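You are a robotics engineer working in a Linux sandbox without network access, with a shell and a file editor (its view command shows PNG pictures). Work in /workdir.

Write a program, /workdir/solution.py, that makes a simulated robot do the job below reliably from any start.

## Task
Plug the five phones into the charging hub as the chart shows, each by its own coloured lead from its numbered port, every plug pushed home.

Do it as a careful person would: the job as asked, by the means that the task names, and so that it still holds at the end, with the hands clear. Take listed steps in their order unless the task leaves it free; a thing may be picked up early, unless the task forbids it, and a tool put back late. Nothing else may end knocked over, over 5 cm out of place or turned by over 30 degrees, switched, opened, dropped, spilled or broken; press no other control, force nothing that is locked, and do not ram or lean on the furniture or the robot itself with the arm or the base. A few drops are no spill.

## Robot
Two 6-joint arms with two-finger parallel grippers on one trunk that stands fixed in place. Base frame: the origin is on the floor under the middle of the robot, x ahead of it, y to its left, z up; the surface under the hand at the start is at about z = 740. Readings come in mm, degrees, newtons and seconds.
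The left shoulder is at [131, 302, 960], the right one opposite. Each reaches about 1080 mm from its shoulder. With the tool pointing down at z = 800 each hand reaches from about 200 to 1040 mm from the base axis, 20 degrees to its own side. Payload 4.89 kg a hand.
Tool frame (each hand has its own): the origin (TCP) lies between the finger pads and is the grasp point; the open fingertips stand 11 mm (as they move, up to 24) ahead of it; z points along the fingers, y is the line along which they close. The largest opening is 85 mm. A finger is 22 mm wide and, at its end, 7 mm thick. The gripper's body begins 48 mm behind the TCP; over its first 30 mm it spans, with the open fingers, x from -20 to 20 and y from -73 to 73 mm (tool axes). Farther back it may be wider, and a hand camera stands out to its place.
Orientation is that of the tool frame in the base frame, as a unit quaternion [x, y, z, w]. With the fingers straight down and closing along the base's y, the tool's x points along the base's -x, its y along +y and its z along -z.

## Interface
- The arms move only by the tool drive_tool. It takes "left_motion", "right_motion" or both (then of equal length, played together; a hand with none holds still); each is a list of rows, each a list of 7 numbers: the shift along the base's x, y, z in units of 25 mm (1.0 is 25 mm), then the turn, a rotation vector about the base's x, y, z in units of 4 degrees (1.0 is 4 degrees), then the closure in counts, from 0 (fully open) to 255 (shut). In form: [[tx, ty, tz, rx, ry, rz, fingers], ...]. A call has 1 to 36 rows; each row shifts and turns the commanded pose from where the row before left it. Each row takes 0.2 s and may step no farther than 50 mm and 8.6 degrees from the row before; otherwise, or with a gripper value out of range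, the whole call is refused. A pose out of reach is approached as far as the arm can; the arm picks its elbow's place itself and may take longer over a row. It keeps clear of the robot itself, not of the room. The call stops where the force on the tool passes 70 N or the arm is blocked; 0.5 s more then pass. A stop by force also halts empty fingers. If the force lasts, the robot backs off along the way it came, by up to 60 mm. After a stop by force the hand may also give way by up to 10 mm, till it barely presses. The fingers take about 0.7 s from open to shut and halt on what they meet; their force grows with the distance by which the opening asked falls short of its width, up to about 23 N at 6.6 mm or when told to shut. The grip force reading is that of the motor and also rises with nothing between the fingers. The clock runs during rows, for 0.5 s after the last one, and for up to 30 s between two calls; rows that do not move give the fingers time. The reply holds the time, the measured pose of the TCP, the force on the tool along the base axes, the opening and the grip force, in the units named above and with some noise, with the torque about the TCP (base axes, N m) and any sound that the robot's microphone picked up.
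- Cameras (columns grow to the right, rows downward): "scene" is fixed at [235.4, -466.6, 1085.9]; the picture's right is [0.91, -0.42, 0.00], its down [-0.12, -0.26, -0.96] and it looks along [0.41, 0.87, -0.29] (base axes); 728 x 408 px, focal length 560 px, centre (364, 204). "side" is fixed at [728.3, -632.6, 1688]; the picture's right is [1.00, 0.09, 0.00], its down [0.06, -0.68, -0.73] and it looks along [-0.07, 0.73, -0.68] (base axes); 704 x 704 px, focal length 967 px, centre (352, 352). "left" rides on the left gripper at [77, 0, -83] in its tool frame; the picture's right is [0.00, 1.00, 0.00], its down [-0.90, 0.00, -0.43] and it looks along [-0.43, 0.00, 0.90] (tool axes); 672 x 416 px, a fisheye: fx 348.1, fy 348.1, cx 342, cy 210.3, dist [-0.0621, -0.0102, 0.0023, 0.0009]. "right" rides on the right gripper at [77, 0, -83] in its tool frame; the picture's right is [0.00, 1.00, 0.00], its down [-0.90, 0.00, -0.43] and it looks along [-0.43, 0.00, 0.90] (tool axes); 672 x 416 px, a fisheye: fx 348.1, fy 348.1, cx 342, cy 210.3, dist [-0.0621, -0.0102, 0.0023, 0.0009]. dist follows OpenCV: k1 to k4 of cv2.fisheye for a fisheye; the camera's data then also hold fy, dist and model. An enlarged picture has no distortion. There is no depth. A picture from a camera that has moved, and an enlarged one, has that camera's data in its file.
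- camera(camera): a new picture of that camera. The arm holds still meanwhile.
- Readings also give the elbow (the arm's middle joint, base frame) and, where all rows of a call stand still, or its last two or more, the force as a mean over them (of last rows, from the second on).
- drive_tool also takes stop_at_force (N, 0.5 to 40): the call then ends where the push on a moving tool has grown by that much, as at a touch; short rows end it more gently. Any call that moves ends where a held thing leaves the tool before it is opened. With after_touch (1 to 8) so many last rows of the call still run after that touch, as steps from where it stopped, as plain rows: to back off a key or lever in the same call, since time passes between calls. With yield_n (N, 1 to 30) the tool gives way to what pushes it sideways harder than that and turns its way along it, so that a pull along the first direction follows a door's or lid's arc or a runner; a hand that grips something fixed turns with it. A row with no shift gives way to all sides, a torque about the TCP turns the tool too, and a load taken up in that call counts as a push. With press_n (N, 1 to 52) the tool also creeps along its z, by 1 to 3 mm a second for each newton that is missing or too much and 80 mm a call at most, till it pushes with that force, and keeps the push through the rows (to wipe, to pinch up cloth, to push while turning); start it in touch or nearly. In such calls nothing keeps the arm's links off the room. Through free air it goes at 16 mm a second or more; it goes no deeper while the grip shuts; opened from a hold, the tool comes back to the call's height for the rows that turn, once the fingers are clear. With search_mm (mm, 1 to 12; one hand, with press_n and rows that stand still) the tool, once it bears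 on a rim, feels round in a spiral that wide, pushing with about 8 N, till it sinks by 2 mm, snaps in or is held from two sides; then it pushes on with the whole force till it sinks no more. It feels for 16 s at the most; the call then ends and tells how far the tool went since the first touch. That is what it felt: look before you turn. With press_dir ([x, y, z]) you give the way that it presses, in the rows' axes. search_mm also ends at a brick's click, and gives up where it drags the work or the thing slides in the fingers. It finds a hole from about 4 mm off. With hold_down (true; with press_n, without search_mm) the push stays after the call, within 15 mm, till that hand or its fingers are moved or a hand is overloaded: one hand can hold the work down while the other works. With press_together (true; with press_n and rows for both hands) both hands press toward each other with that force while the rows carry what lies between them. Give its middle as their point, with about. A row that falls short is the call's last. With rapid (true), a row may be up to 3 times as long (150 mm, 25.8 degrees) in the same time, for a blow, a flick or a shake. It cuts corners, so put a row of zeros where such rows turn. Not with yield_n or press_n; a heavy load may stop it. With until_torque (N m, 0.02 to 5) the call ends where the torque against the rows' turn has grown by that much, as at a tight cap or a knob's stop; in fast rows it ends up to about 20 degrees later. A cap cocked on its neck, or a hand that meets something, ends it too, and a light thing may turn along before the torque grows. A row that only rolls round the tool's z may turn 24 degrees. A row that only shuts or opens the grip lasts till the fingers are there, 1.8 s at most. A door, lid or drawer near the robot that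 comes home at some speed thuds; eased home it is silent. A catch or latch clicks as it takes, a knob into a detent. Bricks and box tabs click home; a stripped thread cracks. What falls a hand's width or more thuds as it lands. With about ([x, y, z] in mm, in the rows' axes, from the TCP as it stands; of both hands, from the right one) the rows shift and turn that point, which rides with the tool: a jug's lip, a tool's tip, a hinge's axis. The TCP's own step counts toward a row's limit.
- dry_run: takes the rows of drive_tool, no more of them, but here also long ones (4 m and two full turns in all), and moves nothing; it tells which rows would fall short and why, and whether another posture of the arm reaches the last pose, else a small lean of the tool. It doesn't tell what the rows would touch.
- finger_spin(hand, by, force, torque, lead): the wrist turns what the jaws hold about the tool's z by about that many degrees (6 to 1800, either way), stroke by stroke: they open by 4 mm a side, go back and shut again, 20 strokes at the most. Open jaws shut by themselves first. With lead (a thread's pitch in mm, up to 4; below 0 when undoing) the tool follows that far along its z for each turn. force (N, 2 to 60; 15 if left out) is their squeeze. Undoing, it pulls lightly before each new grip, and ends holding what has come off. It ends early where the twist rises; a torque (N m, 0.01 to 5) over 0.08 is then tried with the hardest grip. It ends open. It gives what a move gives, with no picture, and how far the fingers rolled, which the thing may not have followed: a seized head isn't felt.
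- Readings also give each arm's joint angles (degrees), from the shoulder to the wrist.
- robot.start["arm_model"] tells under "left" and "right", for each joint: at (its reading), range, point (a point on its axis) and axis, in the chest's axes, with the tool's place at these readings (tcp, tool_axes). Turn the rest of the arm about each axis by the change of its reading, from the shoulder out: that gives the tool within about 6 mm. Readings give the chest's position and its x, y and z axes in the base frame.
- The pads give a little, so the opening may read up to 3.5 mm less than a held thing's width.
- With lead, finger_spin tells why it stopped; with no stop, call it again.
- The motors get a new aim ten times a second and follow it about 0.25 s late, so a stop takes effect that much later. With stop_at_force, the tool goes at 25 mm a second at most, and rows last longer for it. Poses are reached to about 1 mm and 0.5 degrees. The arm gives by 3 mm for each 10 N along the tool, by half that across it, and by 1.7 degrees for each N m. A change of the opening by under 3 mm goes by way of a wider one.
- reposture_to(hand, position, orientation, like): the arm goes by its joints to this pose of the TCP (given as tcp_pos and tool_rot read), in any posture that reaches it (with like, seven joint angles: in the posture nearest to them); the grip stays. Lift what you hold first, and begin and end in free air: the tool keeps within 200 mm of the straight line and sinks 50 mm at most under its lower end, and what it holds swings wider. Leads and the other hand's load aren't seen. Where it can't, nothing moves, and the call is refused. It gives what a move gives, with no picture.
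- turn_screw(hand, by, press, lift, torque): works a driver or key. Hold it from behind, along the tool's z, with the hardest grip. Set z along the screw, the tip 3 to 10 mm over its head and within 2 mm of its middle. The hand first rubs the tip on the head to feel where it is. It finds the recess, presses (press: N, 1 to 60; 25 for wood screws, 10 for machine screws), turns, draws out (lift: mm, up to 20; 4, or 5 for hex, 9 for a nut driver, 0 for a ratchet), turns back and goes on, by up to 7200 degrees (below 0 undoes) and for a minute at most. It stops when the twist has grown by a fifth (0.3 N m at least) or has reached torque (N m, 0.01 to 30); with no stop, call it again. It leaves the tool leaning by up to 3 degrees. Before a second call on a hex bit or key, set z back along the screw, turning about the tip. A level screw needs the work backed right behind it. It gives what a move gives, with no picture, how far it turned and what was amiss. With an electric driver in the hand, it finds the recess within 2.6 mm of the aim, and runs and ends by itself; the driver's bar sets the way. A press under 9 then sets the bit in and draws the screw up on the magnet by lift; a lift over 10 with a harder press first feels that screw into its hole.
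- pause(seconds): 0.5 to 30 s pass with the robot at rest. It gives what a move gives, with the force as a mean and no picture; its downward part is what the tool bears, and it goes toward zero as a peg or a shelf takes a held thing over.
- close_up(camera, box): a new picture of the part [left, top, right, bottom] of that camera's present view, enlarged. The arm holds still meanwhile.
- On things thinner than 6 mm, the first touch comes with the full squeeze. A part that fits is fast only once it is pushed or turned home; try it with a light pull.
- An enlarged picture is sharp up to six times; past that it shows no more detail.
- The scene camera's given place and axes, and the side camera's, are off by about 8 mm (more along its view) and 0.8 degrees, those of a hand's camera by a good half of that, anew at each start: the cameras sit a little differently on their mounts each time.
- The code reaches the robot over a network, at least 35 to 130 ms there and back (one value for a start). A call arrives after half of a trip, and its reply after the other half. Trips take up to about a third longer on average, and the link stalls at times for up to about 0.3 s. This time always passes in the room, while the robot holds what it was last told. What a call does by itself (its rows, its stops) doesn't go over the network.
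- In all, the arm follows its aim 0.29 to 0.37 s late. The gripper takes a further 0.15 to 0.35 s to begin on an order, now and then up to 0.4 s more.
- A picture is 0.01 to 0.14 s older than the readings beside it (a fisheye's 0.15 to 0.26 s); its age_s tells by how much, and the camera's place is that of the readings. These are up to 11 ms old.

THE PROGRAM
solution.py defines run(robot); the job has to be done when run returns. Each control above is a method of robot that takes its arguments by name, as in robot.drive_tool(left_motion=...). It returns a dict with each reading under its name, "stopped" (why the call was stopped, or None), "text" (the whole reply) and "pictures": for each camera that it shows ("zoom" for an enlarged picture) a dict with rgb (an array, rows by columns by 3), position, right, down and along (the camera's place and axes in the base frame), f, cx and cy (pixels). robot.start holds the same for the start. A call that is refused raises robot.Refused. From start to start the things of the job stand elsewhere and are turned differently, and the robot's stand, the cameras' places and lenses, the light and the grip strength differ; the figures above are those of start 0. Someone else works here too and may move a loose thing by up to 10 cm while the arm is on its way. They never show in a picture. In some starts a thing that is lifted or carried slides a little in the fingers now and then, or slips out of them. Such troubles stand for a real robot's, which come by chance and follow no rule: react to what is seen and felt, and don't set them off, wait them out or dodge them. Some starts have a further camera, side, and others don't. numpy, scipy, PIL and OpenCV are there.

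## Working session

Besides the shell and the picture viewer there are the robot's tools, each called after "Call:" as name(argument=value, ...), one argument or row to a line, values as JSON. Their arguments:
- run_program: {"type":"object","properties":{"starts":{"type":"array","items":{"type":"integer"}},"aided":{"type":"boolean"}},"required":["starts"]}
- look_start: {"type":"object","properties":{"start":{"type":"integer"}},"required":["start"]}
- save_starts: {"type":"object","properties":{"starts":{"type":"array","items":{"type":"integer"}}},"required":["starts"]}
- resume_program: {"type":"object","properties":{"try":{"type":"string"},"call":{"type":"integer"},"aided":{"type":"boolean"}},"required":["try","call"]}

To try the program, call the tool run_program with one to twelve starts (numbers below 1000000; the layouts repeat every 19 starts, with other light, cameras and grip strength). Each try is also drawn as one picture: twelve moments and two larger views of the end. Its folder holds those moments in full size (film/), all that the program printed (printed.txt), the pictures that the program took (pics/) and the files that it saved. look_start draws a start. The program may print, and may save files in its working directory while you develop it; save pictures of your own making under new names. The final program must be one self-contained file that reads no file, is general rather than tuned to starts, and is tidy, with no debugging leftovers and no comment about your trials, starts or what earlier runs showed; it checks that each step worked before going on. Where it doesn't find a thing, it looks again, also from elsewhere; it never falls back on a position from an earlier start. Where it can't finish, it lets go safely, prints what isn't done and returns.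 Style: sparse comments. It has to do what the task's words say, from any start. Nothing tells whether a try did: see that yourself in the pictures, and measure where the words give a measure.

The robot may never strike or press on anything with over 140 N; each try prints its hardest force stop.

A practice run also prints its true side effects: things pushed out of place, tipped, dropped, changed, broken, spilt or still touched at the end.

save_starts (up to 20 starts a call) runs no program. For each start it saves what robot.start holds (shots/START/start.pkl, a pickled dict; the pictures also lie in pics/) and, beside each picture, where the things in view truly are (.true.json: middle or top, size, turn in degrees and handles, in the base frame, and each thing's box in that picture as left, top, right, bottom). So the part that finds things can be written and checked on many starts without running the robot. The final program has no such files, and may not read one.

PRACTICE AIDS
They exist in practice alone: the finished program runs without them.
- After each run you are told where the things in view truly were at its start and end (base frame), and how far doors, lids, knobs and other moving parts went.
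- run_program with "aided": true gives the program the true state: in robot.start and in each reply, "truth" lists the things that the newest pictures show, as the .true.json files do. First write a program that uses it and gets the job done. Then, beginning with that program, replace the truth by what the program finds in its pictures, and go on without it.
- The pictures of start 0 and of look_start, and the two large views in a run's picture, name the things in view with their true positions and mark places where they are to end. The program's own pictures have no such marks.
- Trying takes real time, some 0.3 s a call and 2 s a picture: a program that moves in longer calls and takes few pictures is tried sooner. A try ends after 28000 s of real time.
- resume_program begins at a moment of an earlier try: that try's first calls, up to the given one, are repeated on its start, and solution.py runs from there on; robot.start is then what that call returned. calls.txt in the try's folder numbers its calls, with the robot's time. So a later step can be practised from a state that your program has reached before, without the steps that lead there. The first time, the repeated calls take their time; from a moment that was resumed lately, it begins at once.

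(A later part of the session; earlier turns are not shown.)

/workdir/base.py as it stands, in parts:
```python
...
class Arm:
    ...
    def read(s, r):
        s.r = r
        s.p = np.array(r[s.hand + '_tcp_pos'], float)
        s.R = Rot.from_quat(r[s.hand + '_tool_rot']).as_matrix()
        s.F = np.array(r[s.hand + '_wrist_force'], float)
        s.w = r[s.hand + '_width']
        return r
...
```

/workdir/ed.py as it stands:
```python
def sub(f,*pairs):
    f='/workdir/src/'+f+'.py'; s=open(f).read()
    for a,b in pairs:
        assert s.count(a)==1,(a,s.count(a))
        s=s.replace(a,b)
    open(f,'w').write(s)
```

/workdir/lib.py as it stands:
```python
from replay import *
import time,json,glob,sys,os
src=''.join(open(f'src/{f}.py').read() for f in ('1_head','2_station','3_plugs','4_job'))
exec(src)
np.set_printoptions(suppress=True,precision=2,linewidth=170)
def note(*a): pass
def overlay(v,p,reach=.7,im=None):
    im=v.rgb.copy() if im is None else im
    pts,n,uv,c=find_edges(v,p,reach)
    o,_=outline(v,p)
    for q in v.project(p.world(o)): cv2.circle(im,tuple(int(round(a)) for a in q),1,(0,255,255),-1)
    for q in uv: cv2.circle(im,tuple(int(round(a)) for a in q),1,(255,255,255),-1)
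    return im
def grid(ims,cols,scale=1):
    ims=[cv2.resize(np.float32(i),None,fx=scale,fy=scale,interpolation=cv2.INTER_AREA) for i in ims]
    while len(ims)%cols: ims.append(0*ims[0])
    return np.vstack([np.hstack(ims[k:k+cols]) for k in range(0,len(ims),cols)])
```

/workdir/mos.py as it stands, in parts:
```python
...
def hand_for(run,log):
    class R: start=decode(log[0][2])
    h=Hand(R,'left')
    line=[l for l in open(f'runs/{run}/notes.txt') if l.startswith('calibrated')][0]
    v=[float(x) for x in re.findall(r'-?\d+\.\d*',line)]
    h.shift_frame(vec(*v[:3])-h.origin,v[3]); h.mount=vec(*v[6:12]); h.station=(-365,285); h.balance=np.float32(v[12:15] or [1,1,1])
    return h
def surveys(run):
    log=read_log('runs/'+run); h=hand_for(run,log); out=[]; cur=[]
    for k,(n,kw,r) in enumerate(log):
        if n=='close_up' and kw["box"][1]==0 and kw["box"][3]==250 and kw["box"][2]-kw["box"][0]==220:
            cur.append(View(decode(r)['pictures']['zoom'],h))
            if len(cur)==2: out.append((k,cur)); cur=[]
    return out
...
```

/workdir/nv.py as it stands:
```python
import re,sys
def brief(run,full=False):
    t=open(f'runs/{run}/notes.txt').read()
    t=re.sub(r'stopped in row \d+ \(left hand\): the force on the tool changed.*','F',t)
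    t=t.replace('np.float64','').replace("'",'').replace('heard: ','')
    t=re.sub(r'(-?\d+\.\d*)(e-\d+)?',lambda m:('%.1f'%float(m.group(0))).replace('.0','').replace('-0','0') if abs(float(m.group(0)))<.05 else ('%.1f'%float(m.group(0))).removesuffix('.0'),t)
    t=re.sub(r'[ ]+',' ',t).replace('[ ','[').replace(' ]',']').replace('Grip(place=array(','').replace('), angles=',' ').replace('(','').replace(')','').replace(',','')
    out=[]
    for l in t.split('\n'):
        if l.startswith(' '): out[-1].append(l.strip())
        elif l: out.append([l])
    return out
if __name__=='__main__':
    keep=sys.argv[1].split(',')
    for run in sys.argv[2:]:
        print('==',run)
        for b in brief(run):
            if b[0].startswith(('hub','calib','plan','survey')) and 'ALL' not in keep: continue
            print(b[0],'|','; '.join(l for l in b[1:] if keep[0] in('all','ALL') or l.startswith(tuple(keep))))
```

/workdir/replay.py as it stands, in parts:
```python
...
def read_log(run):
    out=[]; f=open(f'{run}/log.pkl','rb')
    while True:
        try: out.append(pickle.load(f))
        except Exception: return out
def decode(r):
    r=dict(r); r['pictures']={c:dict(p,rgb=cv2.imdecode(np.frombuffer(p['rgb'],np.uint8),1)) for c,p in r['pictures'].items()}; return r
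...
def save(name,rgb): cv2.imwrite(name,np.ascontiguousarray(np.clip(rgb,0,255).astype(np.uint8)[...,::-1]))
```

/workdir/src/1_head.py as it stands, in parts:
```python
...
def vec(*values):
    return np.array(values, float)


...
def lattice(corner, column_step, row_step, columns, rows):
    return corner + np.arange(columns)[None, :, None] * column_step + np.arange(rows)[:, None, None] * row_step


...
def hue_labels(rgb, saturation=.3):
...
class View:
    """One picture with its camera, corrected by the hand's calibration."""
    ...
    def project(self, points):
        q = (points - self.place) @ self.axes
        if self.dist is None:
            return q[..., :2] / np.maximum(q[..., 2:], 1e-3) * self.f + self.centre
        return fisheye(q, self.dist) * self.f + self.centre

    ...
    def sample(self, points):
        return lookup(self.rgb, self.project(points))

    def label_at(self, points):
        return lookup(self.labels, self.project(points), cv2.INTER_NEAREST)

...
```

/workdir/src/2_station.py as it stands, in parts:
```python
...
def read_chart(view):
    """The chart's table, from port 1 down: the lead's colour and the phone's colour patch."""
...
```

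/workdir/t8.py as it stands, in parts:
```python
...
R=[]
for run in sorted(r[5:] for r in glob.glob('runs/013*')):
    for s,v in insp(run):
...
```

```bash
cd /workdir; python3 nv.py all 017_start1015 | cut -c1-330 | head -28;  python3 mos.py 017_start1015 "range(0,30)" 3
```

```text
== 017_start1015
take red [-183 88.1 4] t 37.5 call 26 | located wide [-182.1 85.4 3.9] [-4 -0.1 -2.7] 0.8; grip [-185.1 85.7 0] -4 -0.1 0 opening=26.4; down [0.7 -1.1 0.5] [-0.1 1 -0.3] None; width 16.1; guess [2.1 1.1 -21.1] [-0.1 -0.1 -2.5]; held [2.2 0.6 -21.2] [-0.1 -0.6 0] 1 w 16.1; held [2.1 0.7 -21.2] [0.1 -0.2 0] 1 w 16.1; socket [0 0.2
take red [-156 173.1 4] t 80.4 call 50 | located narrow [-156 173.1 3.5] [62.6 -0.3 -3] 0.8; grip [-157.4 170.5 0] 62.6 -0.3 0 opening=22.8; down [0.2 0.5 0.5] [-0.1 0 0.5] None; width 12.5; guess [2.2 0 -21.6] [0 -0.3 -2.9]; held [1.6 0.8 -21.6] [-0.1 -1.1 0] 1 w 12.5; held [1.6 0.8 -21.6] [0.1 -1.2 0] 1 w 12.5; socket [0 0.3 0
shift orange 24 [-301.2 -321.8 -0.3] -80 0 0 opening=20 [-390 -204.9 0] 0 t 123.4 call 72 | down [0.1 0.7 1.8] [0.3 -0.3 0.4] None; width 2.9; carried True [-390.9 -204.5 31.3] 2.9 [-0.6 -0.3 -0.5] None
shift green 24 [-242.5 10.8 -0.3] 90 0 0 opening=20 [-430 -34.9 0] 0 t 181 call 87 | down [0.2 0.5 -0.5] [0.1 -0.3 0.2] None; width 2.7; carried True [-430.6 -33.7 32.3] 2.7 [0.7 -0.2 0.2] None
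shift blue 24 [-226.9 -26.7 -0.3] -99 0 0 opening=20 [-380 95.1 0] 0 t 233.3 call 102 | down [0.6 0.7 -0.7] [-0.1 0.7 -0.8] None; width 3.4; carried True [-382.2 95.9 31.3] 3.3 [0.3 -0.4 0.7] None
take yellow [-66 -191.9 4] t 288.6 call 118 | located narrow [-66.2 -194.7 3] [-34.5 0.2 0] 0.9; grip [-68.7 -193 0] -34.5 0.2 0 opening=22.4; down [0 -0.2 -0.3] [0.2 -0.6 0.6] None; width 12.2; guess [2.8 0.3 -21.5] [0.1 -0.5 0.2]; held [3.3 0.5 -21.5] [-0.1 -1.4 0] 1 w 12.2; held [3.2 0.7 -21.4] [-0.1 -1.4 0.1] 0.9 w 12.2; soc
take yellow [-13 -134.9 4] t 330.4 call 144 | not located
take green [-270 5.1 4] t 345.2 call 153 | located wide [-269.3 5.1 4.1] [-2.2 0.7 12.9] 0.7; grip [-272.3 5.2 0] -2.2 0.7 0 opening=27.4; down [1.2 0.9 -1.1] [-1.1 0 2.9] None; width 16.1; guess [2.2 -0.4 -20] [-0.2 -0.4 12.8]; held [2.3 0.3 -20.1] [0 -0.5 -0.1] 0.6 w 16.1; held [1.8 0.8 -20.1] [0.1 -2.1 -0.1] 1 w 16.1; socket 
take green [-242 -83.9 4] t 393.3 call 178 | located narrow [-242.7 -83.9 2.5] [-102.2 0.1 3.6] 0.8; grip [-242 -81 0] -102.2 0.1 0 opening=22.8; down [0.8 -1 1] [-0.8 0.3 0.2] None; width 12.4; guess [2.4 0 -22] [0.2 -0.3 3.9]; held [3.8 0.5 -22] [-0.1 -0.8 0] 0.9 w 12.4; held [4 1 -21.9] [-0.1 0.1 0] 0.9 w 12.4; socket [0.1 0.
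shift yellow 12 [-108.5 -140.1 -0.3] 9 0 0 opening=20 [-180 -174.9 0] 90 t 448.2 call 208 | down [0.8 -0.2 0] [-0.3 0.3 0.6] None; width 2.9; carried True [-179.6 -173.3 32.8] 2.9 [0.2 -0.5 -0.7] None
take yellow [-176 -87.9 4] t 488.9 call 222 | located wide [-176.4 -88.6 4.2] [80.5 -1.1 1.9] 0.8; grip [-176.9 -91.5 0] 80.6 -1.1 0 opening=26.3; down [0.5 1.3 -0.5] [0 0 -0.3] None; width 15.8; guess [2.5 0.3 -20.2] [0.1 -0.6 2.1]; held [1.6 0.7 -20.2] [-0.2 -1.9 0] 1 w 15.8; held [2.2 0.7 -20.2] [0 -1.6 0] 1 w 15.8; socket [0
take blue [-230 150.1 4] t 536.9 call 248 | located narrow [-228 149.8 3.2] [-0.7 0 -4.6] 0.9; grip [-231 149.8 0] -0.7 0 0 opening=22.9; down [0.7 0.9 1.4] [0 0.2 0.1] None; width 12.4; guess [3.4 -0.3 -20.4] [0.3 -0.3 -4.8]; held [2.9 0.7 -20.5] [0 -1.6 0] 0.9 w 12.4; held [3.2 0.6 -20.5] [0.1 -1.7 0] 0.9 w 12.4; socket [0.2 0
take blue [-205 23.1 4] t 585.8 call 278 | located wide [-205.1 22.2 3.4] [-77.5 0.2 0.1] 0.8; grip [-205.8 25.1 0] -77.5 0.2 0 opening=26; down [-0.1 0.5 -0.3] [-0.8 0 -0.7] None; width 16.2; guess [3.4 -0.1 -20.4] [-0.1 -0.5 -0.1]; held [3.9 0.8 -20.4] [-0.1 -1.7 -0.1] 0.9 w 16.2; held [3.7 0.6 -20.4] [-0.1 -1.4 -0.1] 1 w 16.2
shift orange 24 [-390.6 -191.3 -0.3] -108 0 0 opening=20 [-390 -204.9 0] 0 t 630.3 call 300 | down [0.8 0.1 -0.2] [-0.5 0.3 0] None; width 2.6; carried True [-389.5 -204 33] 2.6 [0.4 -0.4 0.8] None
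shift orange 29 [-366.4 -240.1 -0.3] 156.5 0 0 opening=20 [-370 -164.9 0] 0 t 688.2 call 315 | down [0.2 -0.5 -0.7] [-0.8 0.1 0.3] None; width 3.1; carried True [-369.1 -163.2 33.3] 2.7 [0.3 0.3 -0.5] None
take orange [-273 -76.9 4] t 753.8 call 332 | located narrow [-272.7 -75 3.6] [33.3 -0.5 -1.3] 0.8; grip [-275.2 -76.7 0] 33.3 -0.5 0 opening=22.6; down [-0.8 1.3 -0.5] [1 -0.7 0.3] None; width 12.4; guess [2.3 -0.7 -20.7] [0.1 -0.5 -1.3]; held [2.1 0.6 -20.7] [-0.1 -0.5 0] 1 w 12.4; held [1.9 0.7 -20.7] [0 -0.6 0] 1 w 12.4; soc
take orange [-141 -227.9 4] t 804.4 call 356 | not located
shift orange 8 [-109  -283.3 -0.3] 120 0 0 opening=20 [-280 -254.9 0] 60 t 817.9 call 365 | down [0.7 -0.1 0.4] [0.2 0.6 -0.1] None; width 3.3; carried True [-278.5 -253.9 32.1] 3.3 [-0.2 0 -0.4] None
take orange [-324 -293.9 4] t 865.4 call 380 | not located
shift orange 8 [-293.9 -275.5 -0.3] -148.5 0 0 opening=20 [-280 -254.9 0] 60 t 879.9 call 389 | down [0 0.8 0.1] [-0.3 0.1 -0.2] None; width 2.8; carried True [-279.6 -254.5 31.4] 2.8 [0.8 -0.8 -0.5] None
take orange [-289 -253.9 4] t 921.1 call 403 | located wide [-290 -254.2 7.3] [102.4 -1.5 -24.2] 0.8; grip [-289.3 -257.1 0] 102.4 -1.5 0 opening=27.9; down [-0.1 1.9 0.8] [0.1 -0.5 -0.3] None; width 17.9
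shift orange 8 [-271.2 -315.5 -0.3] 132.5 0 0 opening=20 [-250 -254.9 0] 60 t 951.1 call 419 | down [-0.1 -0.3 -0.7] [0.2 -0.3 0.3] None; width 2.1; carried True [-250 -253.9 32.1] 2.1 [-0.1 0.3 0.6] None
take orange [-214 -210.9 4] t 991.2 call 433 | located wide [-213.7 -210.8 6.9] [35.8 0.2 -30.1] 0.9; grip [-216.1 -212.6 0] 35.8 0.2 0 opening=27.9; down [-0.1 1 0.4] [0.8 -0.8 0.3] None; width 18
shift orange 8 [-260.8  -251.5 -0.3] 70.5 0 0 opening=20 [-280 -254.9 0] 60 t 1016.8 call 448 | down [-0.2 0.1 1] [-0.5 -0.5 -0.3] None; width 2.4; carried True [-280.2 -253.6 31.8] 2.4 [1.1 0 0.2] None
take orange [-264 -236.9 4] t 1054.3 call 462 | located wide [-263.9 -234.9 7] [72.5 -0.3 -30.5] 0.8; grip [-264.8 -237.8 0] 72.5 -0.3 0 opening=27.8; down [0.3 0.4 -0.5] [0 0.4 -0.5] None; width 18
shift orange 7 [-277 -290.6 -0.3] 97 0 0 opening=20 [-290 -254.9 0] 60 t 1082.4 call 478 | down [0.9 0.2 0.4] [-0.1 0.3 -0.2] None; width 2.9; carried True [-289.6 -253.8 31.5] 2.9 [1.7 0 -0.5] None
take orange [-277 -244.9 4] t 1121.5 call 493 | located wide [-277.1 -242.9 6.4] [89.4 -1 -19.9] 0.8; grip [-277.1 -245.9 0] 89.4 -1 0 opening=27.8; down [-0.2 1 0.8] [0.2 1.2 0.7] None; width 17.6
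```

View /workdir/v/a.png

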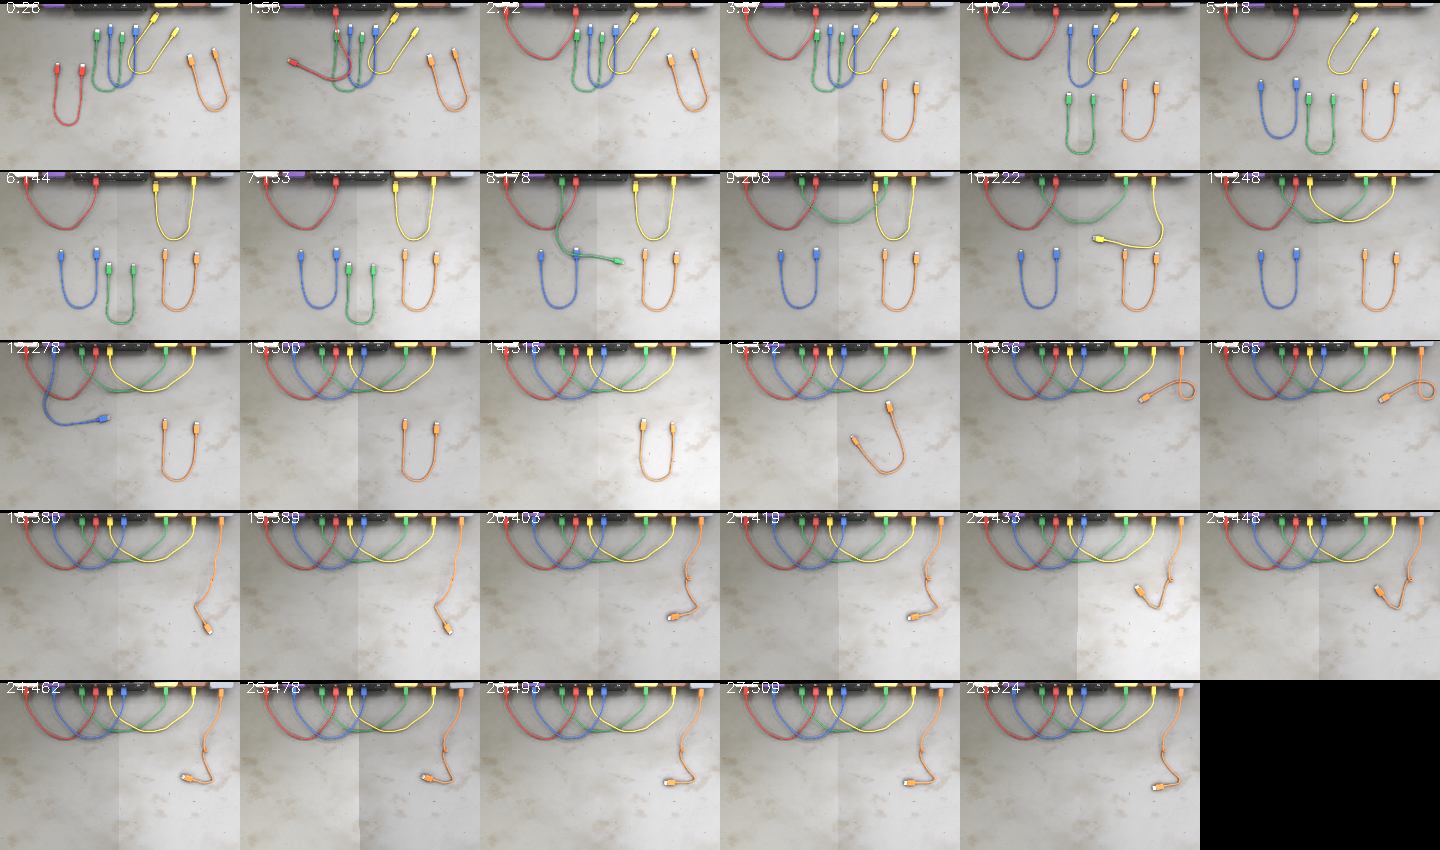

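```bash
cd /workdir; grep -E "trace orange|option orange|^shift orange|^take orange" runs/017_start1015/notes.txt | cut -c1-200 | head -42; cat runs/017_start*/notes.txt | grep "  trace" | python3 -c "
import sys,re,numpy as np
d=[]
for l in sys.stdin:
    m=re.findall(r'\[([^\]]*)\]',l)
    b=[float(x) for x in m[1].split(',')]
    if len(b)==2: d.append(abs(b[0]-b[1]))
print(np.histogram(d,bins=[0,.5,1,1.5,2,2.5,3,4,5,9]))"
```

```text
  trace orange 0.97 [10] [16.2, 19.1]
  option orange crowded 0.0 cost 2.4 [([-132.0, -319.0], 10, 1.0), ([-152.0, -244.0], 20, 0.96)]
  trace orange 0.97 [9] [16.0, 19.3]
  option orange crowded 0.0 cost 2.4 [([-132.0, -315.0], 20, 1.0), ([-151.0, -244.0], 10, 0.97)]
  trace orange 0.96 [10] [13.1, 10.0]
  option orange crowded 7.09 cost 1.1 [([-132.0, -318.0], 10, 0.88), ([-152.0, -242.0], 20, 0.75)]
shift orange 24 Grip(place=array([-301.19, -321.82,   -0.3 ]), angles=(np.float64(-79.99999999999977), np.float64(-0.0), np.float64(0.0)), opening=20) [-390.   -204.87    0.  ] 0 t 123.4 call 72
  trace orange 0.96 [13] [15.0, 9.0]
  option orange crowded 4.5 cost 2.5 [([-226.0, -164.0], 0, 1.0), ([-238.0, -259.0], 0, 0.68)]
  trace orange 0.97 [12] [19.0, 15.0]
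  option orange crowded 1.0 cost 2.1 [([-238.0, -258.0], 0, 1.0), ([-226.0, -164.0], 0, 1.0)]
  trace orange 0.97 [12] [19.0, 15.0]
  option orange crowded 1.0 cost 2.1 [([-238.0, -258.0], 0, 1.0), ([-226.0, -164.0], 0, 1.0)]
  trace orange 0.97 [11] [19.0, 15.0]
  option orange crowded 1.0 cost 2.1 [([-239.0, -260.0], 0, 0.99), ([-225.0, -163.0], 0, 0.99)]
  trace orange 0.95 [38] [8.4, 8.1]
  option orange crowded 28.5 cost 16.3 [([-235.0, -162.0], 0, 0.63), ([-258.0, -260.0], -10, 0.62)]
  trace orange 0.95 [39] [8.4, 7.1]
  option orange crowded 28.11 cost 16.6 [([-235.0, -166.0], -10, 0.6), ([-258.0, -260.0], -10, 0.58)]
  trace orange 0.97 [14] [15.0, 19.0]
  option orange crowded 3.68 cost 2.3 [([-226.0, -163.0], 0, 1.0), ([-238.0, -258.0], 0, 0.95)]
  trace orange 0.97 [11] [19.0, 15.0]
  option orange crowded 1.19 cost 2.4 [([-238.0, -258.0], 0, 1.0), ([-226.0, -163.0], 0, 1.0)]
  trace orange 0.97 [14] [19.0, 14.0]
  option orange crowded 1.0 cost 2.1 [([-239.0, -258.0], 0, 1.0), ([-226.0, -163.0], 0, 1.0)]
  trace orange 0.97 [11] [15.0, 19.0]
  option orange crowded 1.0 cost 2.1 [([-226.0, -163.0], 0, 1.0), ([-237.0, -258.0], 0, 0.99)]
  trace orange 0.97 [10] [19.0, 15.0]
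  option orange crowded 1.0 cost 2.1 [([-237.0, -260.0], 0, 1.0), ([-225.0, -163.0], 0, 1.0)]
shift orange 24 Grip(place=array([-390.61, -191.33,   -0.3 ]), angles=(np.float64(-108.00000000000016), np.float64(-0.0), np.float64(0.0)), opening=20) [-390.   -204.87    0.  ] 0 t 630.3 call 300
  trace orange 0.86 [] [5.9]
  option orange crowded 18.77 cost 6.5 [([-237.0, -160.0], -10, 0.55), ([-217.0, -244.0], -1, 0.0)]
shift orange 29 Grip(place=array([-366.42, -240.07,   -0.3 ]), angles=(np.float64(156.5), np.float64(-0.0), np.float64(0.0)), opening=20) [-370.   -164.87    0.  ] 0 t 688.2 call 315
  trace orange 0.97 [11] [18.9, 14.4]
  option orange crowded 3.52 cost 3.5 [([-172.0, -178.0], 20, 1.0), ([-273.0, -77.0], 30, 0.93)]
take orange [-273.    -76.87    4.  ] t 753.8 call 332
  trace orange 0.93 [92] [18.4, 12.2]
  option orange crowded 0.0 cost -12.0 [([-141.0, -228.0], 120, 1.0)]
take orange [-141.   -227.87    4.  ] t 804.4 call 356
  trace orange 0.94 [89] [18.3, 13.0]
  option orange crowded 0.0 cost -4.8 [([-141.0, -228.0], 120, 1.0)]
shift orange 8 Grip(place=array([-109. , -283.3,   -0.3]), angles=(np.float64(119.99999999999994), np.float64(-0.0), np.float64(0.0)), opening=20) [-280.   -254.87    0.  ] 60.0 t 817.9 call 365
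(array([  4,   0,   1,   2,  11,  22, 207, 165,  45]), array([0. , 0.5, 1. , 1.5, 2. , 2.5, 3. , 4. , 5. , 9. ]))
```

```bash
cd /workdir; cat > t11.py <<'E'
from mos import *
S=surveys('017_start1015')
ims=[]
for i in (1,2,7,14):
    v=S[i][1][1]
    c=v.project(vec(-230,-220,4)).astype(int)
    crop=lambda a:a[max(0,c[1]-170):max(0,c[1]-170)+340,max(0,c[0]-170):max(0,c[0]-170)+340]
    h,s,val=cv2.split(cv2.cvtColor(cv2.GaussianBlur(v.rgb,(0,0),.7)/255,cv2.COLOR_RGB2HSV))
    pal=np.array([[0,0,0],[255,0,0],[255,128,0],[255,255,0],[0,255,0],[0,0,255]])
    ims+= [crop(v.rgb),crop(pal[v.labels]),crop(np.dstack([s*400]*3))]
    m=crop(s)>.2
    print(v.rgb.shape,np.median(v.rgb,(0,1)),np.percentile(crop(s)[m],[10,50,90]),np.percentile(crop(h)[m],[10,50,90]),np.median(crop(v.rgb)[crop(s)>.27],0))
ims=[cv2.resize(np.float32(i),(340,340)) for i in ims]
save('v/a.png',grid([ims[k] for k in (0,3,6,9,1,4,7,10,2,5,8,11)],4))
E
python3 t11.py
```

```text
(672, 672, 3) [175.1  172.   162.68] [0.27 0.5  0.64] [  1.82 133.21 222.22] [ 98.88 128.   104.86]
(672, 672, 3) [191.58 188.   178.36] [0.26 0.49 0.62] [  2.75 133.75 220.74] [100.94 148.   119.56]
(672, 672, 3) [180.25 177.   168.56] [0.27 0.53 0.64] [  2.63 135.94 221.85] [ 92.7  133.   141.12]
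(672, 672, 3) [195.7 192.  181.3] [0.26 0.47 0.62] [  2.4  130.49 222.19] [132.87 133.   119.56]
```

View /workdir/v/a.png

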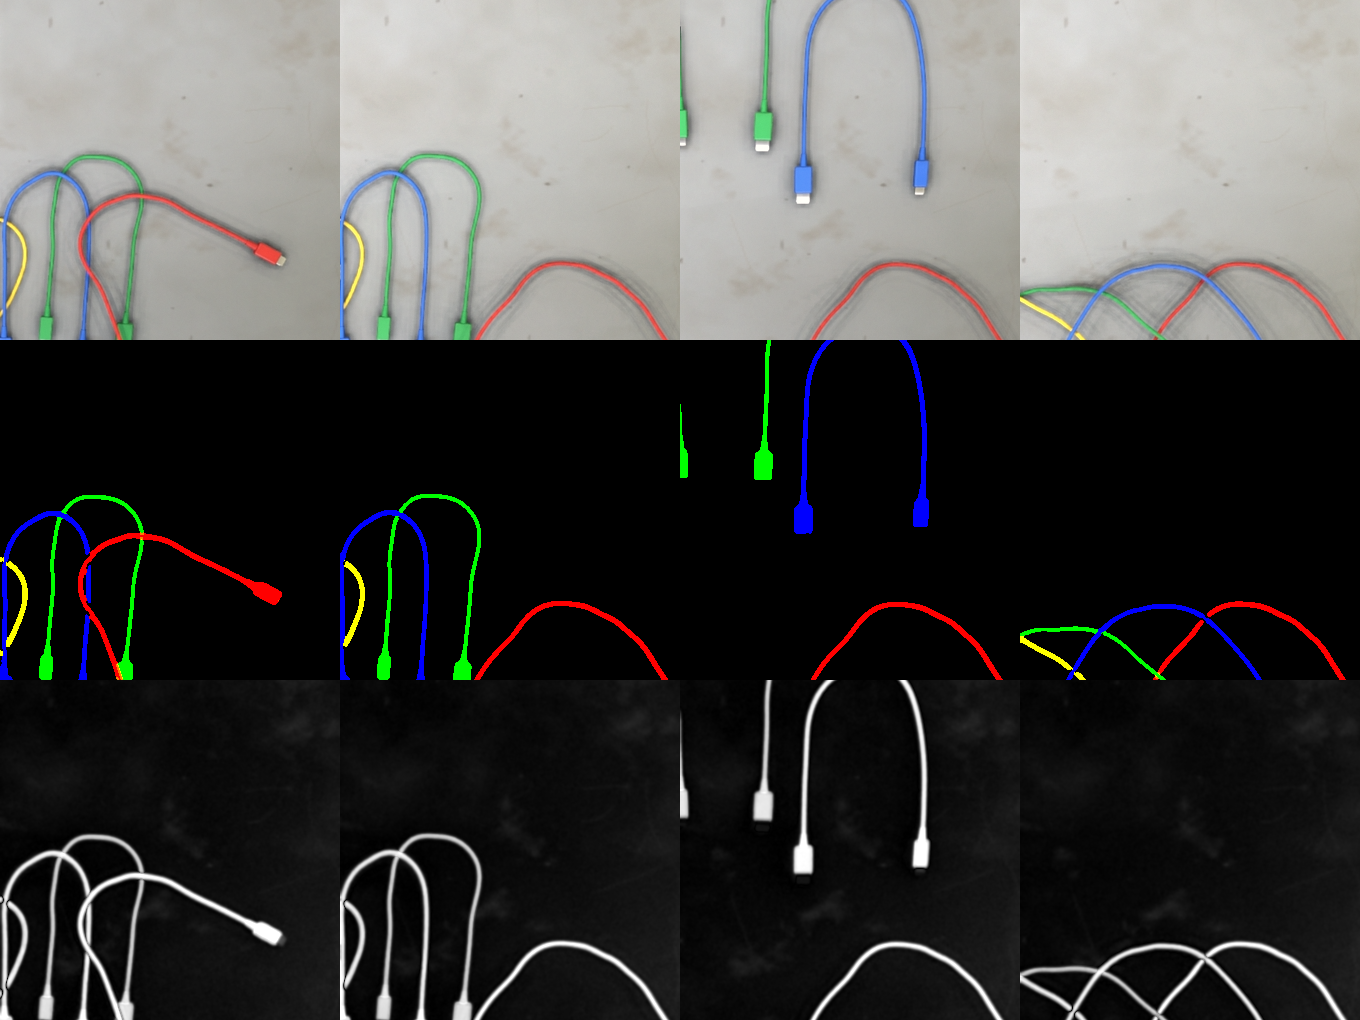

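```bash
cd /workdir; sed -i 's/v=S\[i\]\[1\]\[1\]/v=S[i][1][0]/' t11.py; python3 t11.py
```

```text
(672, 672, 3) [195.7  193.   193.06] [0.27 0.53 0.65] [ 21.61  29.33 220.81] [229.69 171.   106.82]
(672, 672, 3) [208.06 206.   205.8 ] [0.27 0.52 0.63] [ 22.45  31.73 219.86] [241.02 182.   112.7 ]
(672, 672, 3) [211.15 208.   207.76] [0.26 0.51 0.6 ] [ 23.93  37.79 134.48] [245.14 197.   114.66]
(672, 672, 3) [223.51 221.   220.5 ] [0.26 0.49 0.58] [24.21 35.5  56.24] [253.38 202.   116.62]
```

View /workdir/v/a.png

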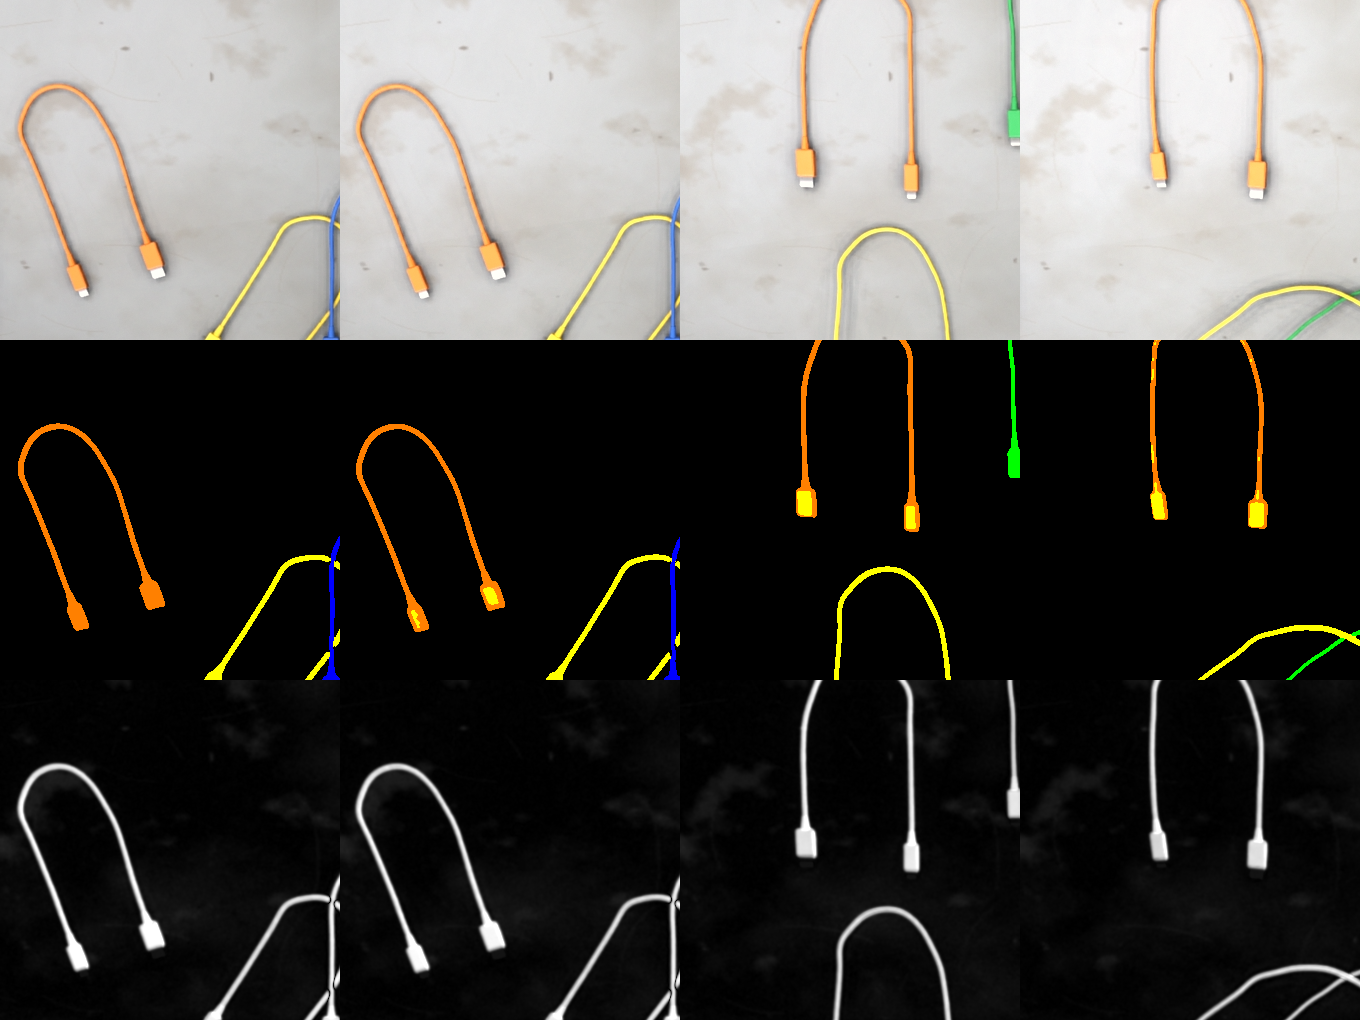

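```bash
cd /workdir; cat > t12.py <<'E'
from mos import *
from multiprocessing import Pool
def one(run):
    log=read_log('runs/'+run); h=hand_for(run,log)
    H=np.zeros((60,256))
    for k,(n,kw,r) in enumerate(log):
        if n=='close_up' and k>24:
            v=View(decode(r)['pictures']['zoom'],h)
            raw=v.rgb[...,0]/h.balance[0]
            hh,s,val=cv2.split(cv2.cvtColor(cv2.GaussianBlur(v.rgb,(0,0),.7)/255,cv2.COLOR_RGB2HSV))
            hh=(hh+60)%360-60
            m=cv2.erode(np.uint8(v.labels>0),np.ones((3,3)))>0
            H+=np.histogram2d(hh[m],raw[m],bins=[np.arange(-20,101,2),np.arange(257)-.5])[0]
    return H
runs=sorted(r[5:] for r in glob.glob('runs/017*')+glob.glob('runs/013*'))
with Pool(6) as p: Hs=p.map(one,runs)
ims=[]
for r,H in zip(runs,Hs):
    im=np.log1p(H)/np.log1p(H.max())*255
    im=cv2.resize(np.float32(np.dstack([im]*3)),(256,240),interpolation=cv2.INTER_NEAREST)
    for hue in (10,35,50): cv2.line(im,(0,(hue+20)*2),(255,(hue+20)*2),(255,0,0),1)
    cv2.putText(im,r,(2,230),0,.5,(0,255,0)); ims.append(im)
save('v/a.png',grid(ims,5))
E
python3 t12.py
```

```text
(no output)
```

View /workdir/v/a.png

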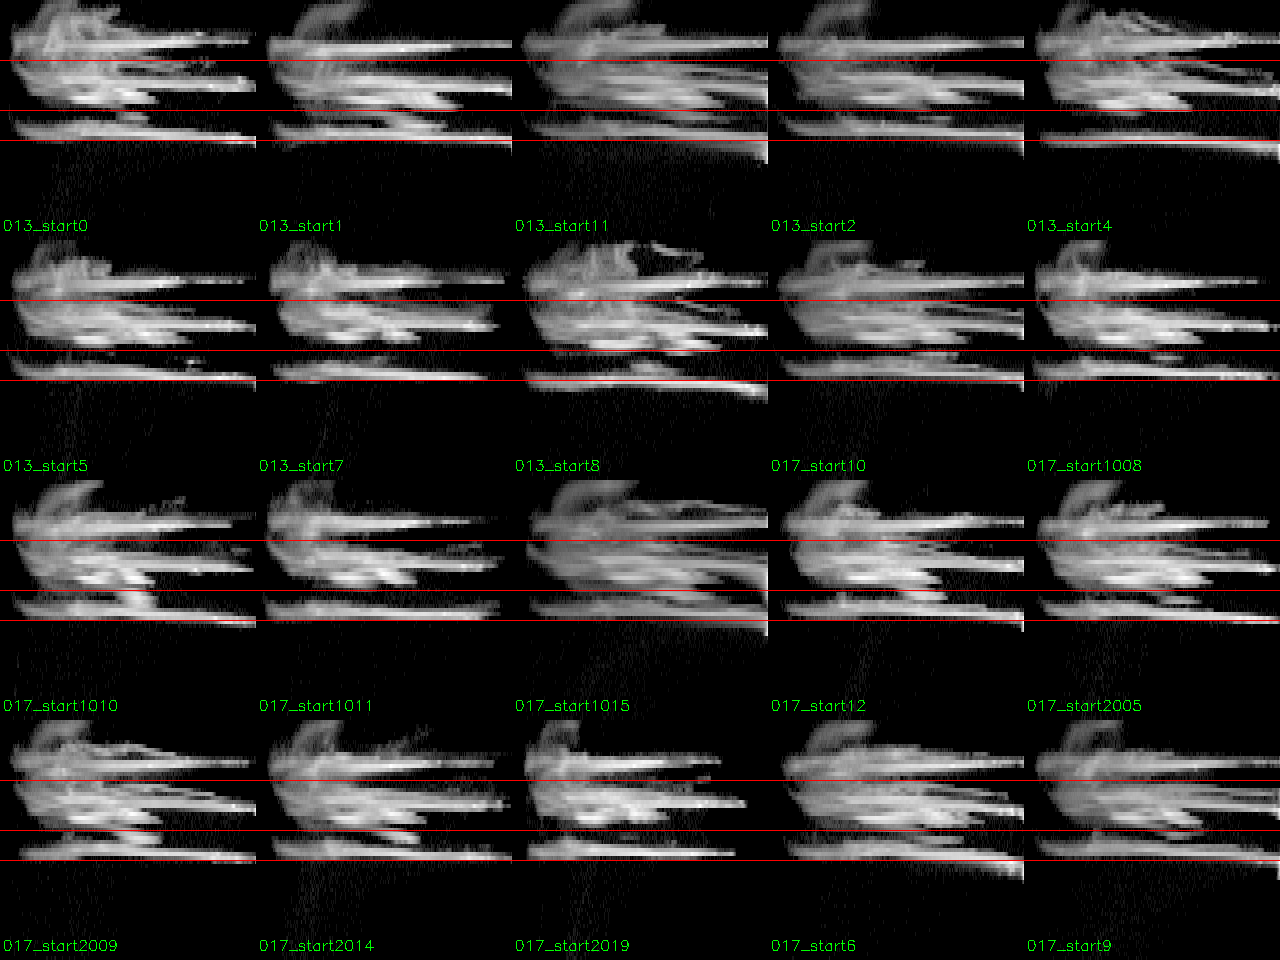

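```bash
cd /workdir; cat >> t12.py <<'E'
np.set_printoptions(linewidth=220)
for r,H in zip(runs,Hs):
    if r in('017_start1015','013_start11','017_start9','013_start0','017_start12'):
        print(r, np.arange(-20,101,2)[12:43])
        for a,b in((200,220),(220,235),(235,245),(245,250),(250,254),(254,256)):
            print(a,b,(H[12:43,a:b].sum(1)/100).astype(int))
E
python3 t12.py
```

```text
013_start0 [ 4  6  8 10 12 14 16 18 20 22 24 26 28 30 32 34 36 38 40 42 44 46 48 50 52 54 56 58 60 62 64]
200 220 [  0   0   0   3   1   0   0  12  81 348  69   0   0   0   0   0   0   0   0   0   0  28 258   1   0   0   0   0   0   0   0]
220 235 [  0   0   0   0   0   0   0   6  29 138 138   0   0   0   0   0   0   0   0   0   0  14 355  39   0   0   0   0   0   0   0]
235 245 [  0   0   0   0   0   0   0  30  82  60  74   0   0   0   0   0   0   0   0   0   0   5 194  58   0   0   0   0   0   0   0]
245 250 [ 0  0  0  0  0  0  0  0  7  9  8  0  0  0  0  0  0  0  0  0  0  0 32  6  0  0  0  0  0  0  0]
250 254 [ 0  0  0  0  0  0  0  0  1  3  1  0  0  0  0  0  0  0  0  0  0  0  8 13  0  0  0  0  0  0  0]
254 256 [ 0  0  0  0  0  0  0  0  0  2  1  0  0  0  0  0  0  0  0  0  0  0 29 32  6  0  0  0  0  0  0]
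013_start11 [ 4  6  8 10 12 14 16 18 20 22 24 26 28 30 32 34 36 38 40 42 44 46 48 50 52 54 56 58 60 62 64]
200 220 [  3   0   0   0   0  27  12   4  33 312 101   2   0  18  12   0   0   6   2   0   6 252 217   5   8   2   0   0   0   0   0]
220 235 [  0   0   0   0   0   4  15   2  13 128 160  13   1   0   0   0   0   0   0   0   0  77 180   7  10   5   0   0   0   0   0]
235 245 [  0   0   0   0   0   0   8   4   4  43 114  28   4   0   0   0   0   0   0   0   0  26 101  23  10  11   4   1   0   0   0]
245 250 [ 0  0  0  0  0  0  3  9  1 14 78 35  7  0  0  0  0  0  0  0  0 22 53 34 11 17 11  3  0  0  0]
250 254 [  0   0   0   0   0   0   1  15   0  10 125  87  26   7   0   0   0   0   0   0   0   8  34  43  37  41  75  22   4   0   0]
254 256 [  0   0   0   0   0   0   1  33   0   6 103 309 223 218   5   0   0   0   0   0   0   2  37  79 117 201 272 431 102   0   0]
017_start1015 [ 4  6  8 10 12 14 16 18 20 22 24 26 28 30 32 34 36 38 40 42 44 46 48 50 52 54 56 58 60 62 64]
200 220 [ 10   1   0   0   0   2   8   6 130 493  39   4   4   3   0   0   0   5   6  12  88 657  35   8   3   0   0   0   0   0   0]
220 235 [  1   0   0   0   0   0   5   4  36 359  76  19   4   0   0   0   0   0   0  10  96 456  41  15   4   0   0   0   0   0   0]
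235 245 [  0   0   0   0   0   0   1   5  11 130  96  46  20   5   0   0   0   0   0  10  11 184  56  17   9   0   0   0   0   0   0]
245 250 [ 0  0  0  0  0  0  0  5  1 43 81 39 30 14  4  0  0  0  0  2  3 71 47 15 14  0  0  0  0  0  0]
250 254 [  0   0   0   0   0   0   0   5   0  26 105 104  76  52  28  12   5   2   0   0   1  42  75  38  30   7  18   0   0   0   0]
254 256 [  0   0   0   0   0   0   0   4   3  15 145 424 903 578 359 186  89  35   6   2   0  27 151 225 225 356 560   0   0   0   0]
017_start12 [ 4  6  8 10 12 14 16 18 20 22 24 26 28 30 32 34 36 38 40 42 44 46 48 50 52 54 56 58 60 62 64]
200 220 [  0   0   0   0   0   0   0  32 172 142  10   0   0   0   0   0   0   0   0  23  31 296  16   0   0   0   0   0   0   0   0]
220 235 [  0   0   0   0   0   0   0   1  71 183  52   0   0   0   0   0   0   0   0   0   5 177  94   0   0   0   0   0   0   0   0]
235 245 [  0   0   0   0   0   0   0   1  38 257 123   0   0   0   0   0   0   0   0   0   2  73  87   2   0   0   0   0   0   0   0]
245 250 [  0   0   0   0   0   0   0   0  12  35  57   0   0   0   0   0   0   0   0   0   1 103 123   3   0   0   0   0   0   0   0]
250 254 [ 0  0  0  0  0  0  0  0 36 16 28  0  0  0  0  0  0  0  0  0  0 40 69  3  1  0  0  0  0  0  0]
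254 256 [ 0  0  0  0  0  0  0  0 56 30 12  0  0  0  0  0  0  0  0  0  0  7 66 67 32 20  0  0  0  0  0]
017_start9 [ 4  6  8 10 12 14 16 18 20 22 24 26 28 30 32 34 36 38 40 42 44 46 48 50 52 54 56 58 60 62 64]
200 220 [  0   0   0   0   0  27  15   5  20 354  59   0   0   0   0   0   0   0   0  19  26 301  55   1   0   0   0   0   0   0   0]
220 235 [  0   0   0   0   0   9  33   1   3 137 202   0   0   0   0   0   0   0   0   0   5 112 155  14   0   0   0   0   0   0   0]
235 245 [  0   0   0   0   0   3  31   0   1  56 123   0   0   0   0   0   0   0   0   0   3  21  97  39   0   0   0   0   0   0   0]
245 250 [  0   0   0   0   0   1   8   0   0  22 139   1   0   0   0   0   0   0   0   0   0   3  68  21   0   0   0   0   0   0   0]
250 254 [  0   0   0   0   0   1   1   0   1  23 208   6   0   0   0   0   0   0   0   0   0   2  57  48   2   0   0   0   0   0   0]
254 256 [  0   0   0   0   0   2   4   2   1   4 206  88  27   0   0   0   0   0   0   0   0   0  54 270  47  20  22   7   0   0   0]
```

```bash
cd /workdir; python3 - <<'E'
from ed import sub
sub('1_head',("""def hue_labels(rgb, saturation=.3):
    h, s, v = cv2.split(cv2.cvtColor(rgb / 255, cv2.COLOR_RGB2HSV))
    h = (h + 60) % 360 - 60
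""","""def hue_labels(rgb, glare):
    h, s, v = cv2.split(cv2.cvtColor(rgb / 255, cv2.COLOR_RGB2HSV))
    h = (h + 60) % 360 - 60
    h[glare & (h > 25)] -= 9  # overexposed orange leans toward yellow
"""),("(s > saturation)","(s > .3)"),
("""        labels = hue_labels(cv2.GaussianBlur(self.rgb, (0, 0), .7))
""","""        labels = hue_labels(cv2.GaussianBlur(self.rgb, (0, 0), .7), self.glare)
"""),
("""        self.f, self.centre = picture['f']""","""        self.glare = picture['rgb'][..., 0] > 243
        self.f, self.centre = picture['f']"""))
sub('2_station',("""    image = view.sample(lattice(vec(180, 300, 70) + 330 * up, -Y, -up, 600, 400))
    labels = hue_labels(image)
""","""    sheet = lattice(vec(180, 300, 70) + 330 * up, -Y, -up, 600, 400)
    image, labels = view.sample(sheet), view.label_at(sheet)
"""))
E
python3 t11.py
cat > t13.py <<'E'
from mos import *
for f in sorted(glob.glob('runs/*/notes.txt')):
    run=f.split('/')[1]
    if not os.path.exists(f'runs/{run}/log.pkl') or 'calibrated' not in open(f).read(): continue
    log=read_log('runs/'+run); h=hand_for(run,log); h.station=(0,0)
    zs=[r for n,kw,r in log if n=='close_up']
    v=View(decode(zs[7])['pictures']['zoom'],h)
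    c=read_chart(v)
    print(run,c and ' '.join(a[0] for a,b in c),end='; ')
E
python3 t13.py; python3 nv.py x 017_start10 | cut -c1-100 | head -24;  python3 mos.py 017_start10 "range(0,18)" 3; cp v/a.png v/b.png; python3 t11.py >/dev/null; ls runs/017_start10 runs/017_start10/film
```

```text
(672, 672, 3) [195.7  193.   193.06] [0.27 0.53 0.65] [ 21.61  29.33 220.81] [229.69 171.   106.82]
(672, 672, 3) [208.06 206.   205.8 ] [0.27 0.52 0.63] [ 22.45  31.73 219.86] [241.02 182.   112.7 ]
(672, 672, 3) [211.15 208.   207.76] [0.26 0.51 0.6 ] [ 23.93  37.79 134.48] [245.14 197.   114.66]
(672, 672, 3) [223.51 221.   220.5 ] [0.26 0.49 0.58] [24.21 35.5  56.24] [253.38 202.   116.62]
007_start0 g r y b o; 007_start7 g r y b o; 008_start0 g r y b o; 008_start11 None; 008_start15 g r y b o; 008_start18 g r y b o; 008_start3 g r y b o; 008_start7 g r y b o; 009_start14 None; 009_start16 None; 010_start0 g r y b o; 010_start11 g r y b o; 010_start15 g r y b o; 010_start18 g r y b o; 010_start3 g r y b o; 010_start7 g r y b o; 013_start0 g r y b o; 013_start1 g r y b o; 013_start11 g r y b o; 013_start2 g r y b o; 013_start4 g r y b o; 013_start5 None; 013_start7 g r y b o; 013_start8 g r y b o; 014_start0 g r y b o; 017_start10 g r y b o; 017_start1008 g r y b o; 017_start1010 g r y b o; 017_start1011 g r y b o; 017_start1015 g r y b o; 017_start12 g r y b o; 017_start2005 g r y b o; 017_start2009 g r y b o; 017_start2014 g r y b o; 017_start2019 g r y b o; 017_start6 g r y b o; 017_start9 g r y b o; == 017_start10
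shift red 24 [-172.6 315.6 -0.3] 79 0 0 opening=20 [-380 235.2 0] 0 t 39 call 26 | 
take red [-220 281.2 4] t 91.3 call 41 | 
take red [-195 144.2 4] t 137.4 call 66 | 
shift red 8 [-226 199.8 -0.3] -81.5 0 0 opening=20 [-230 235.2 0] -60 t 151.9 call 75 | 
take red [-206 175.2 4] t 187.8 call 89 | 
shift yellow 24 [-262.3 -26.9 -0.3] 79 0 0 opening=20 [-400 -34.8 0] 0 t 235.1 call 111 | 
take orange [-225 -246.8 4] t 286.5 call 125 | 
take orange [-149 -169.8 4] t 335.9 call 153 | 
take yellow [-238 6.2 4] t 381.2 call 177 | 
take yellow [-223 -119.8 4] t 425.4 call 201 | 
shift green 24 [-292.7 122.6 -0.3] -114.5 0 0 opening=20 [-390 -54.8 0] 0 t 476.1 call 227 | 
shift blue 24 [-180.8 -77.3 -0.3] -44 0 0 opening=20 [-380 95.2 0] 0 t 532.8 call 241 | 
shift blue 24 [-379.8 96.6 -0.3] -64.5 0 0 opening=20 [-380 95.2 0] 0 t 587.8 call 256 | 
take blue [-240 17.2 4] t 642.8 call 270 | 
take blue [-192 121.2 4] t 686.8 call 293 | 
shift green 24 [-391 -44.8 -0.3] -99 0 0 opening=20 [-390 -44.8 0] 0 t 731.6 call 315 | 
take green [-235 -79.8 4] t 786.9 call 329 | 
take green [-195 -0.8 4] t 829.2 call 351 | 
check the orange lead in its phone 375 | 
check the yellow lead in its phone 377 | 
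check the green lead in its phone 379 | 
check the orange lead in port 5 381 | 
check the blue lead in port 4 383 | 
runs/017_start10:
calls.txt
film
film.png
log.pkl
notes.txt
printed.txt
solution.py

runs/017_start10/film:
00_0s.png
01_25s.png
02_79s.png
03_104s.png
04_137s.png
05_198s.png
06_248s.png
07_374s.png
08_469s.png
09_588s.png
10_822s.png
11_894s.png
```

View /workdir/v/b.png

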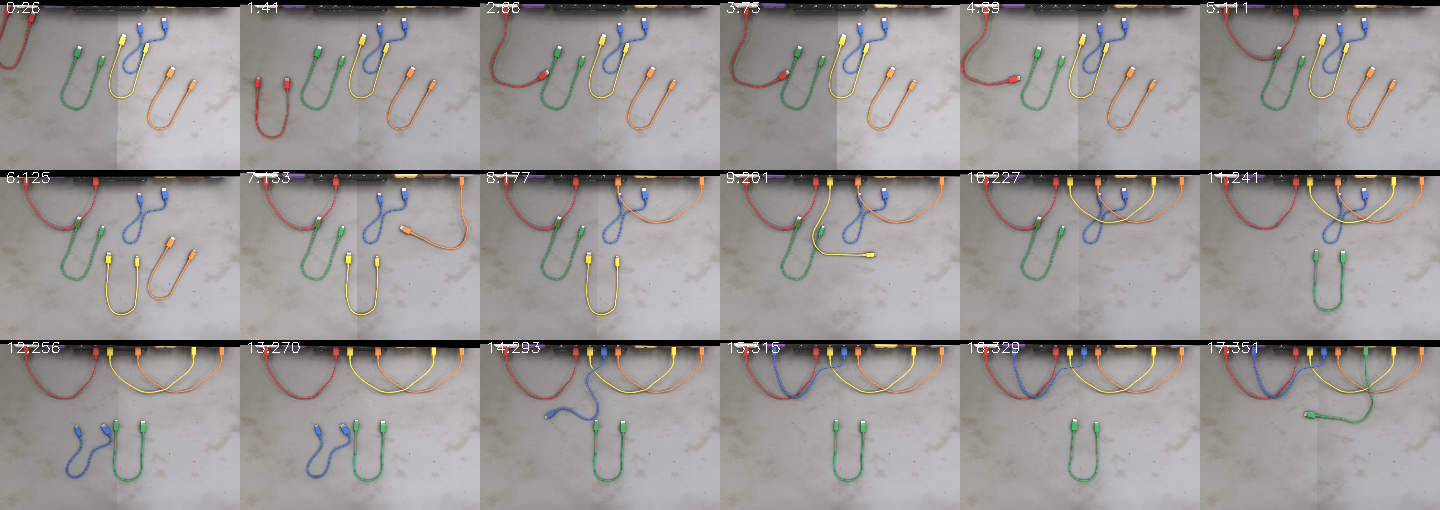

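```bash
cd /workdir; cat > t13.py <<'E'
from mos import *
ims=[]
for run in ('008_start11','009_start14','009_start16','013_start5'):
    log=read_log('runs/'+run); h=hand_for(run,log); h.station=(0,0)
    zs=[r for n,kw,r in log if n=='close_up']
    for k in (7,8):
        v=View(decode(zs[k])['pictures']['zoom'],h)
        c=read_chart(v)
        print(run,k,c and ' '.join(a[0] for a,b in c), h.balance)
    v=View(decode(zs[7])['pictures']['zoom'],h)
    up = vec(math.sin(math.radians(15)), 0, math.cos(math.radians(15)))
    sheet = lattice(vec(180, 300, 70) + 330 * up, -Y, -up, 600, 400)
    pal=np.array([[0,0,0],[255,0,0],[255,128,0],[255,255,0],[0,255,0],[0,0,255]])
    ims+=[v.sample(sheet),pal[v.label_at(sheet)]]
save('v/a.png',grid(ims,4,.6))
E
python3 t13.py
```

```text
008_start11 7 None [1. 1. 1.]
008_start11 8 g r y b o [1. 1. 1.]
009_start14 7 None [1. 1. 1.]
009_start14 8 None [1. 1. 1.]
009_start16 7 None [1. 1. 1.]
009_start16 8 None [1. 1. 1.]
013_start5 7 None [1. 1. 1.]
013_start5 8 g r y b o [1. 1. 1.]
```

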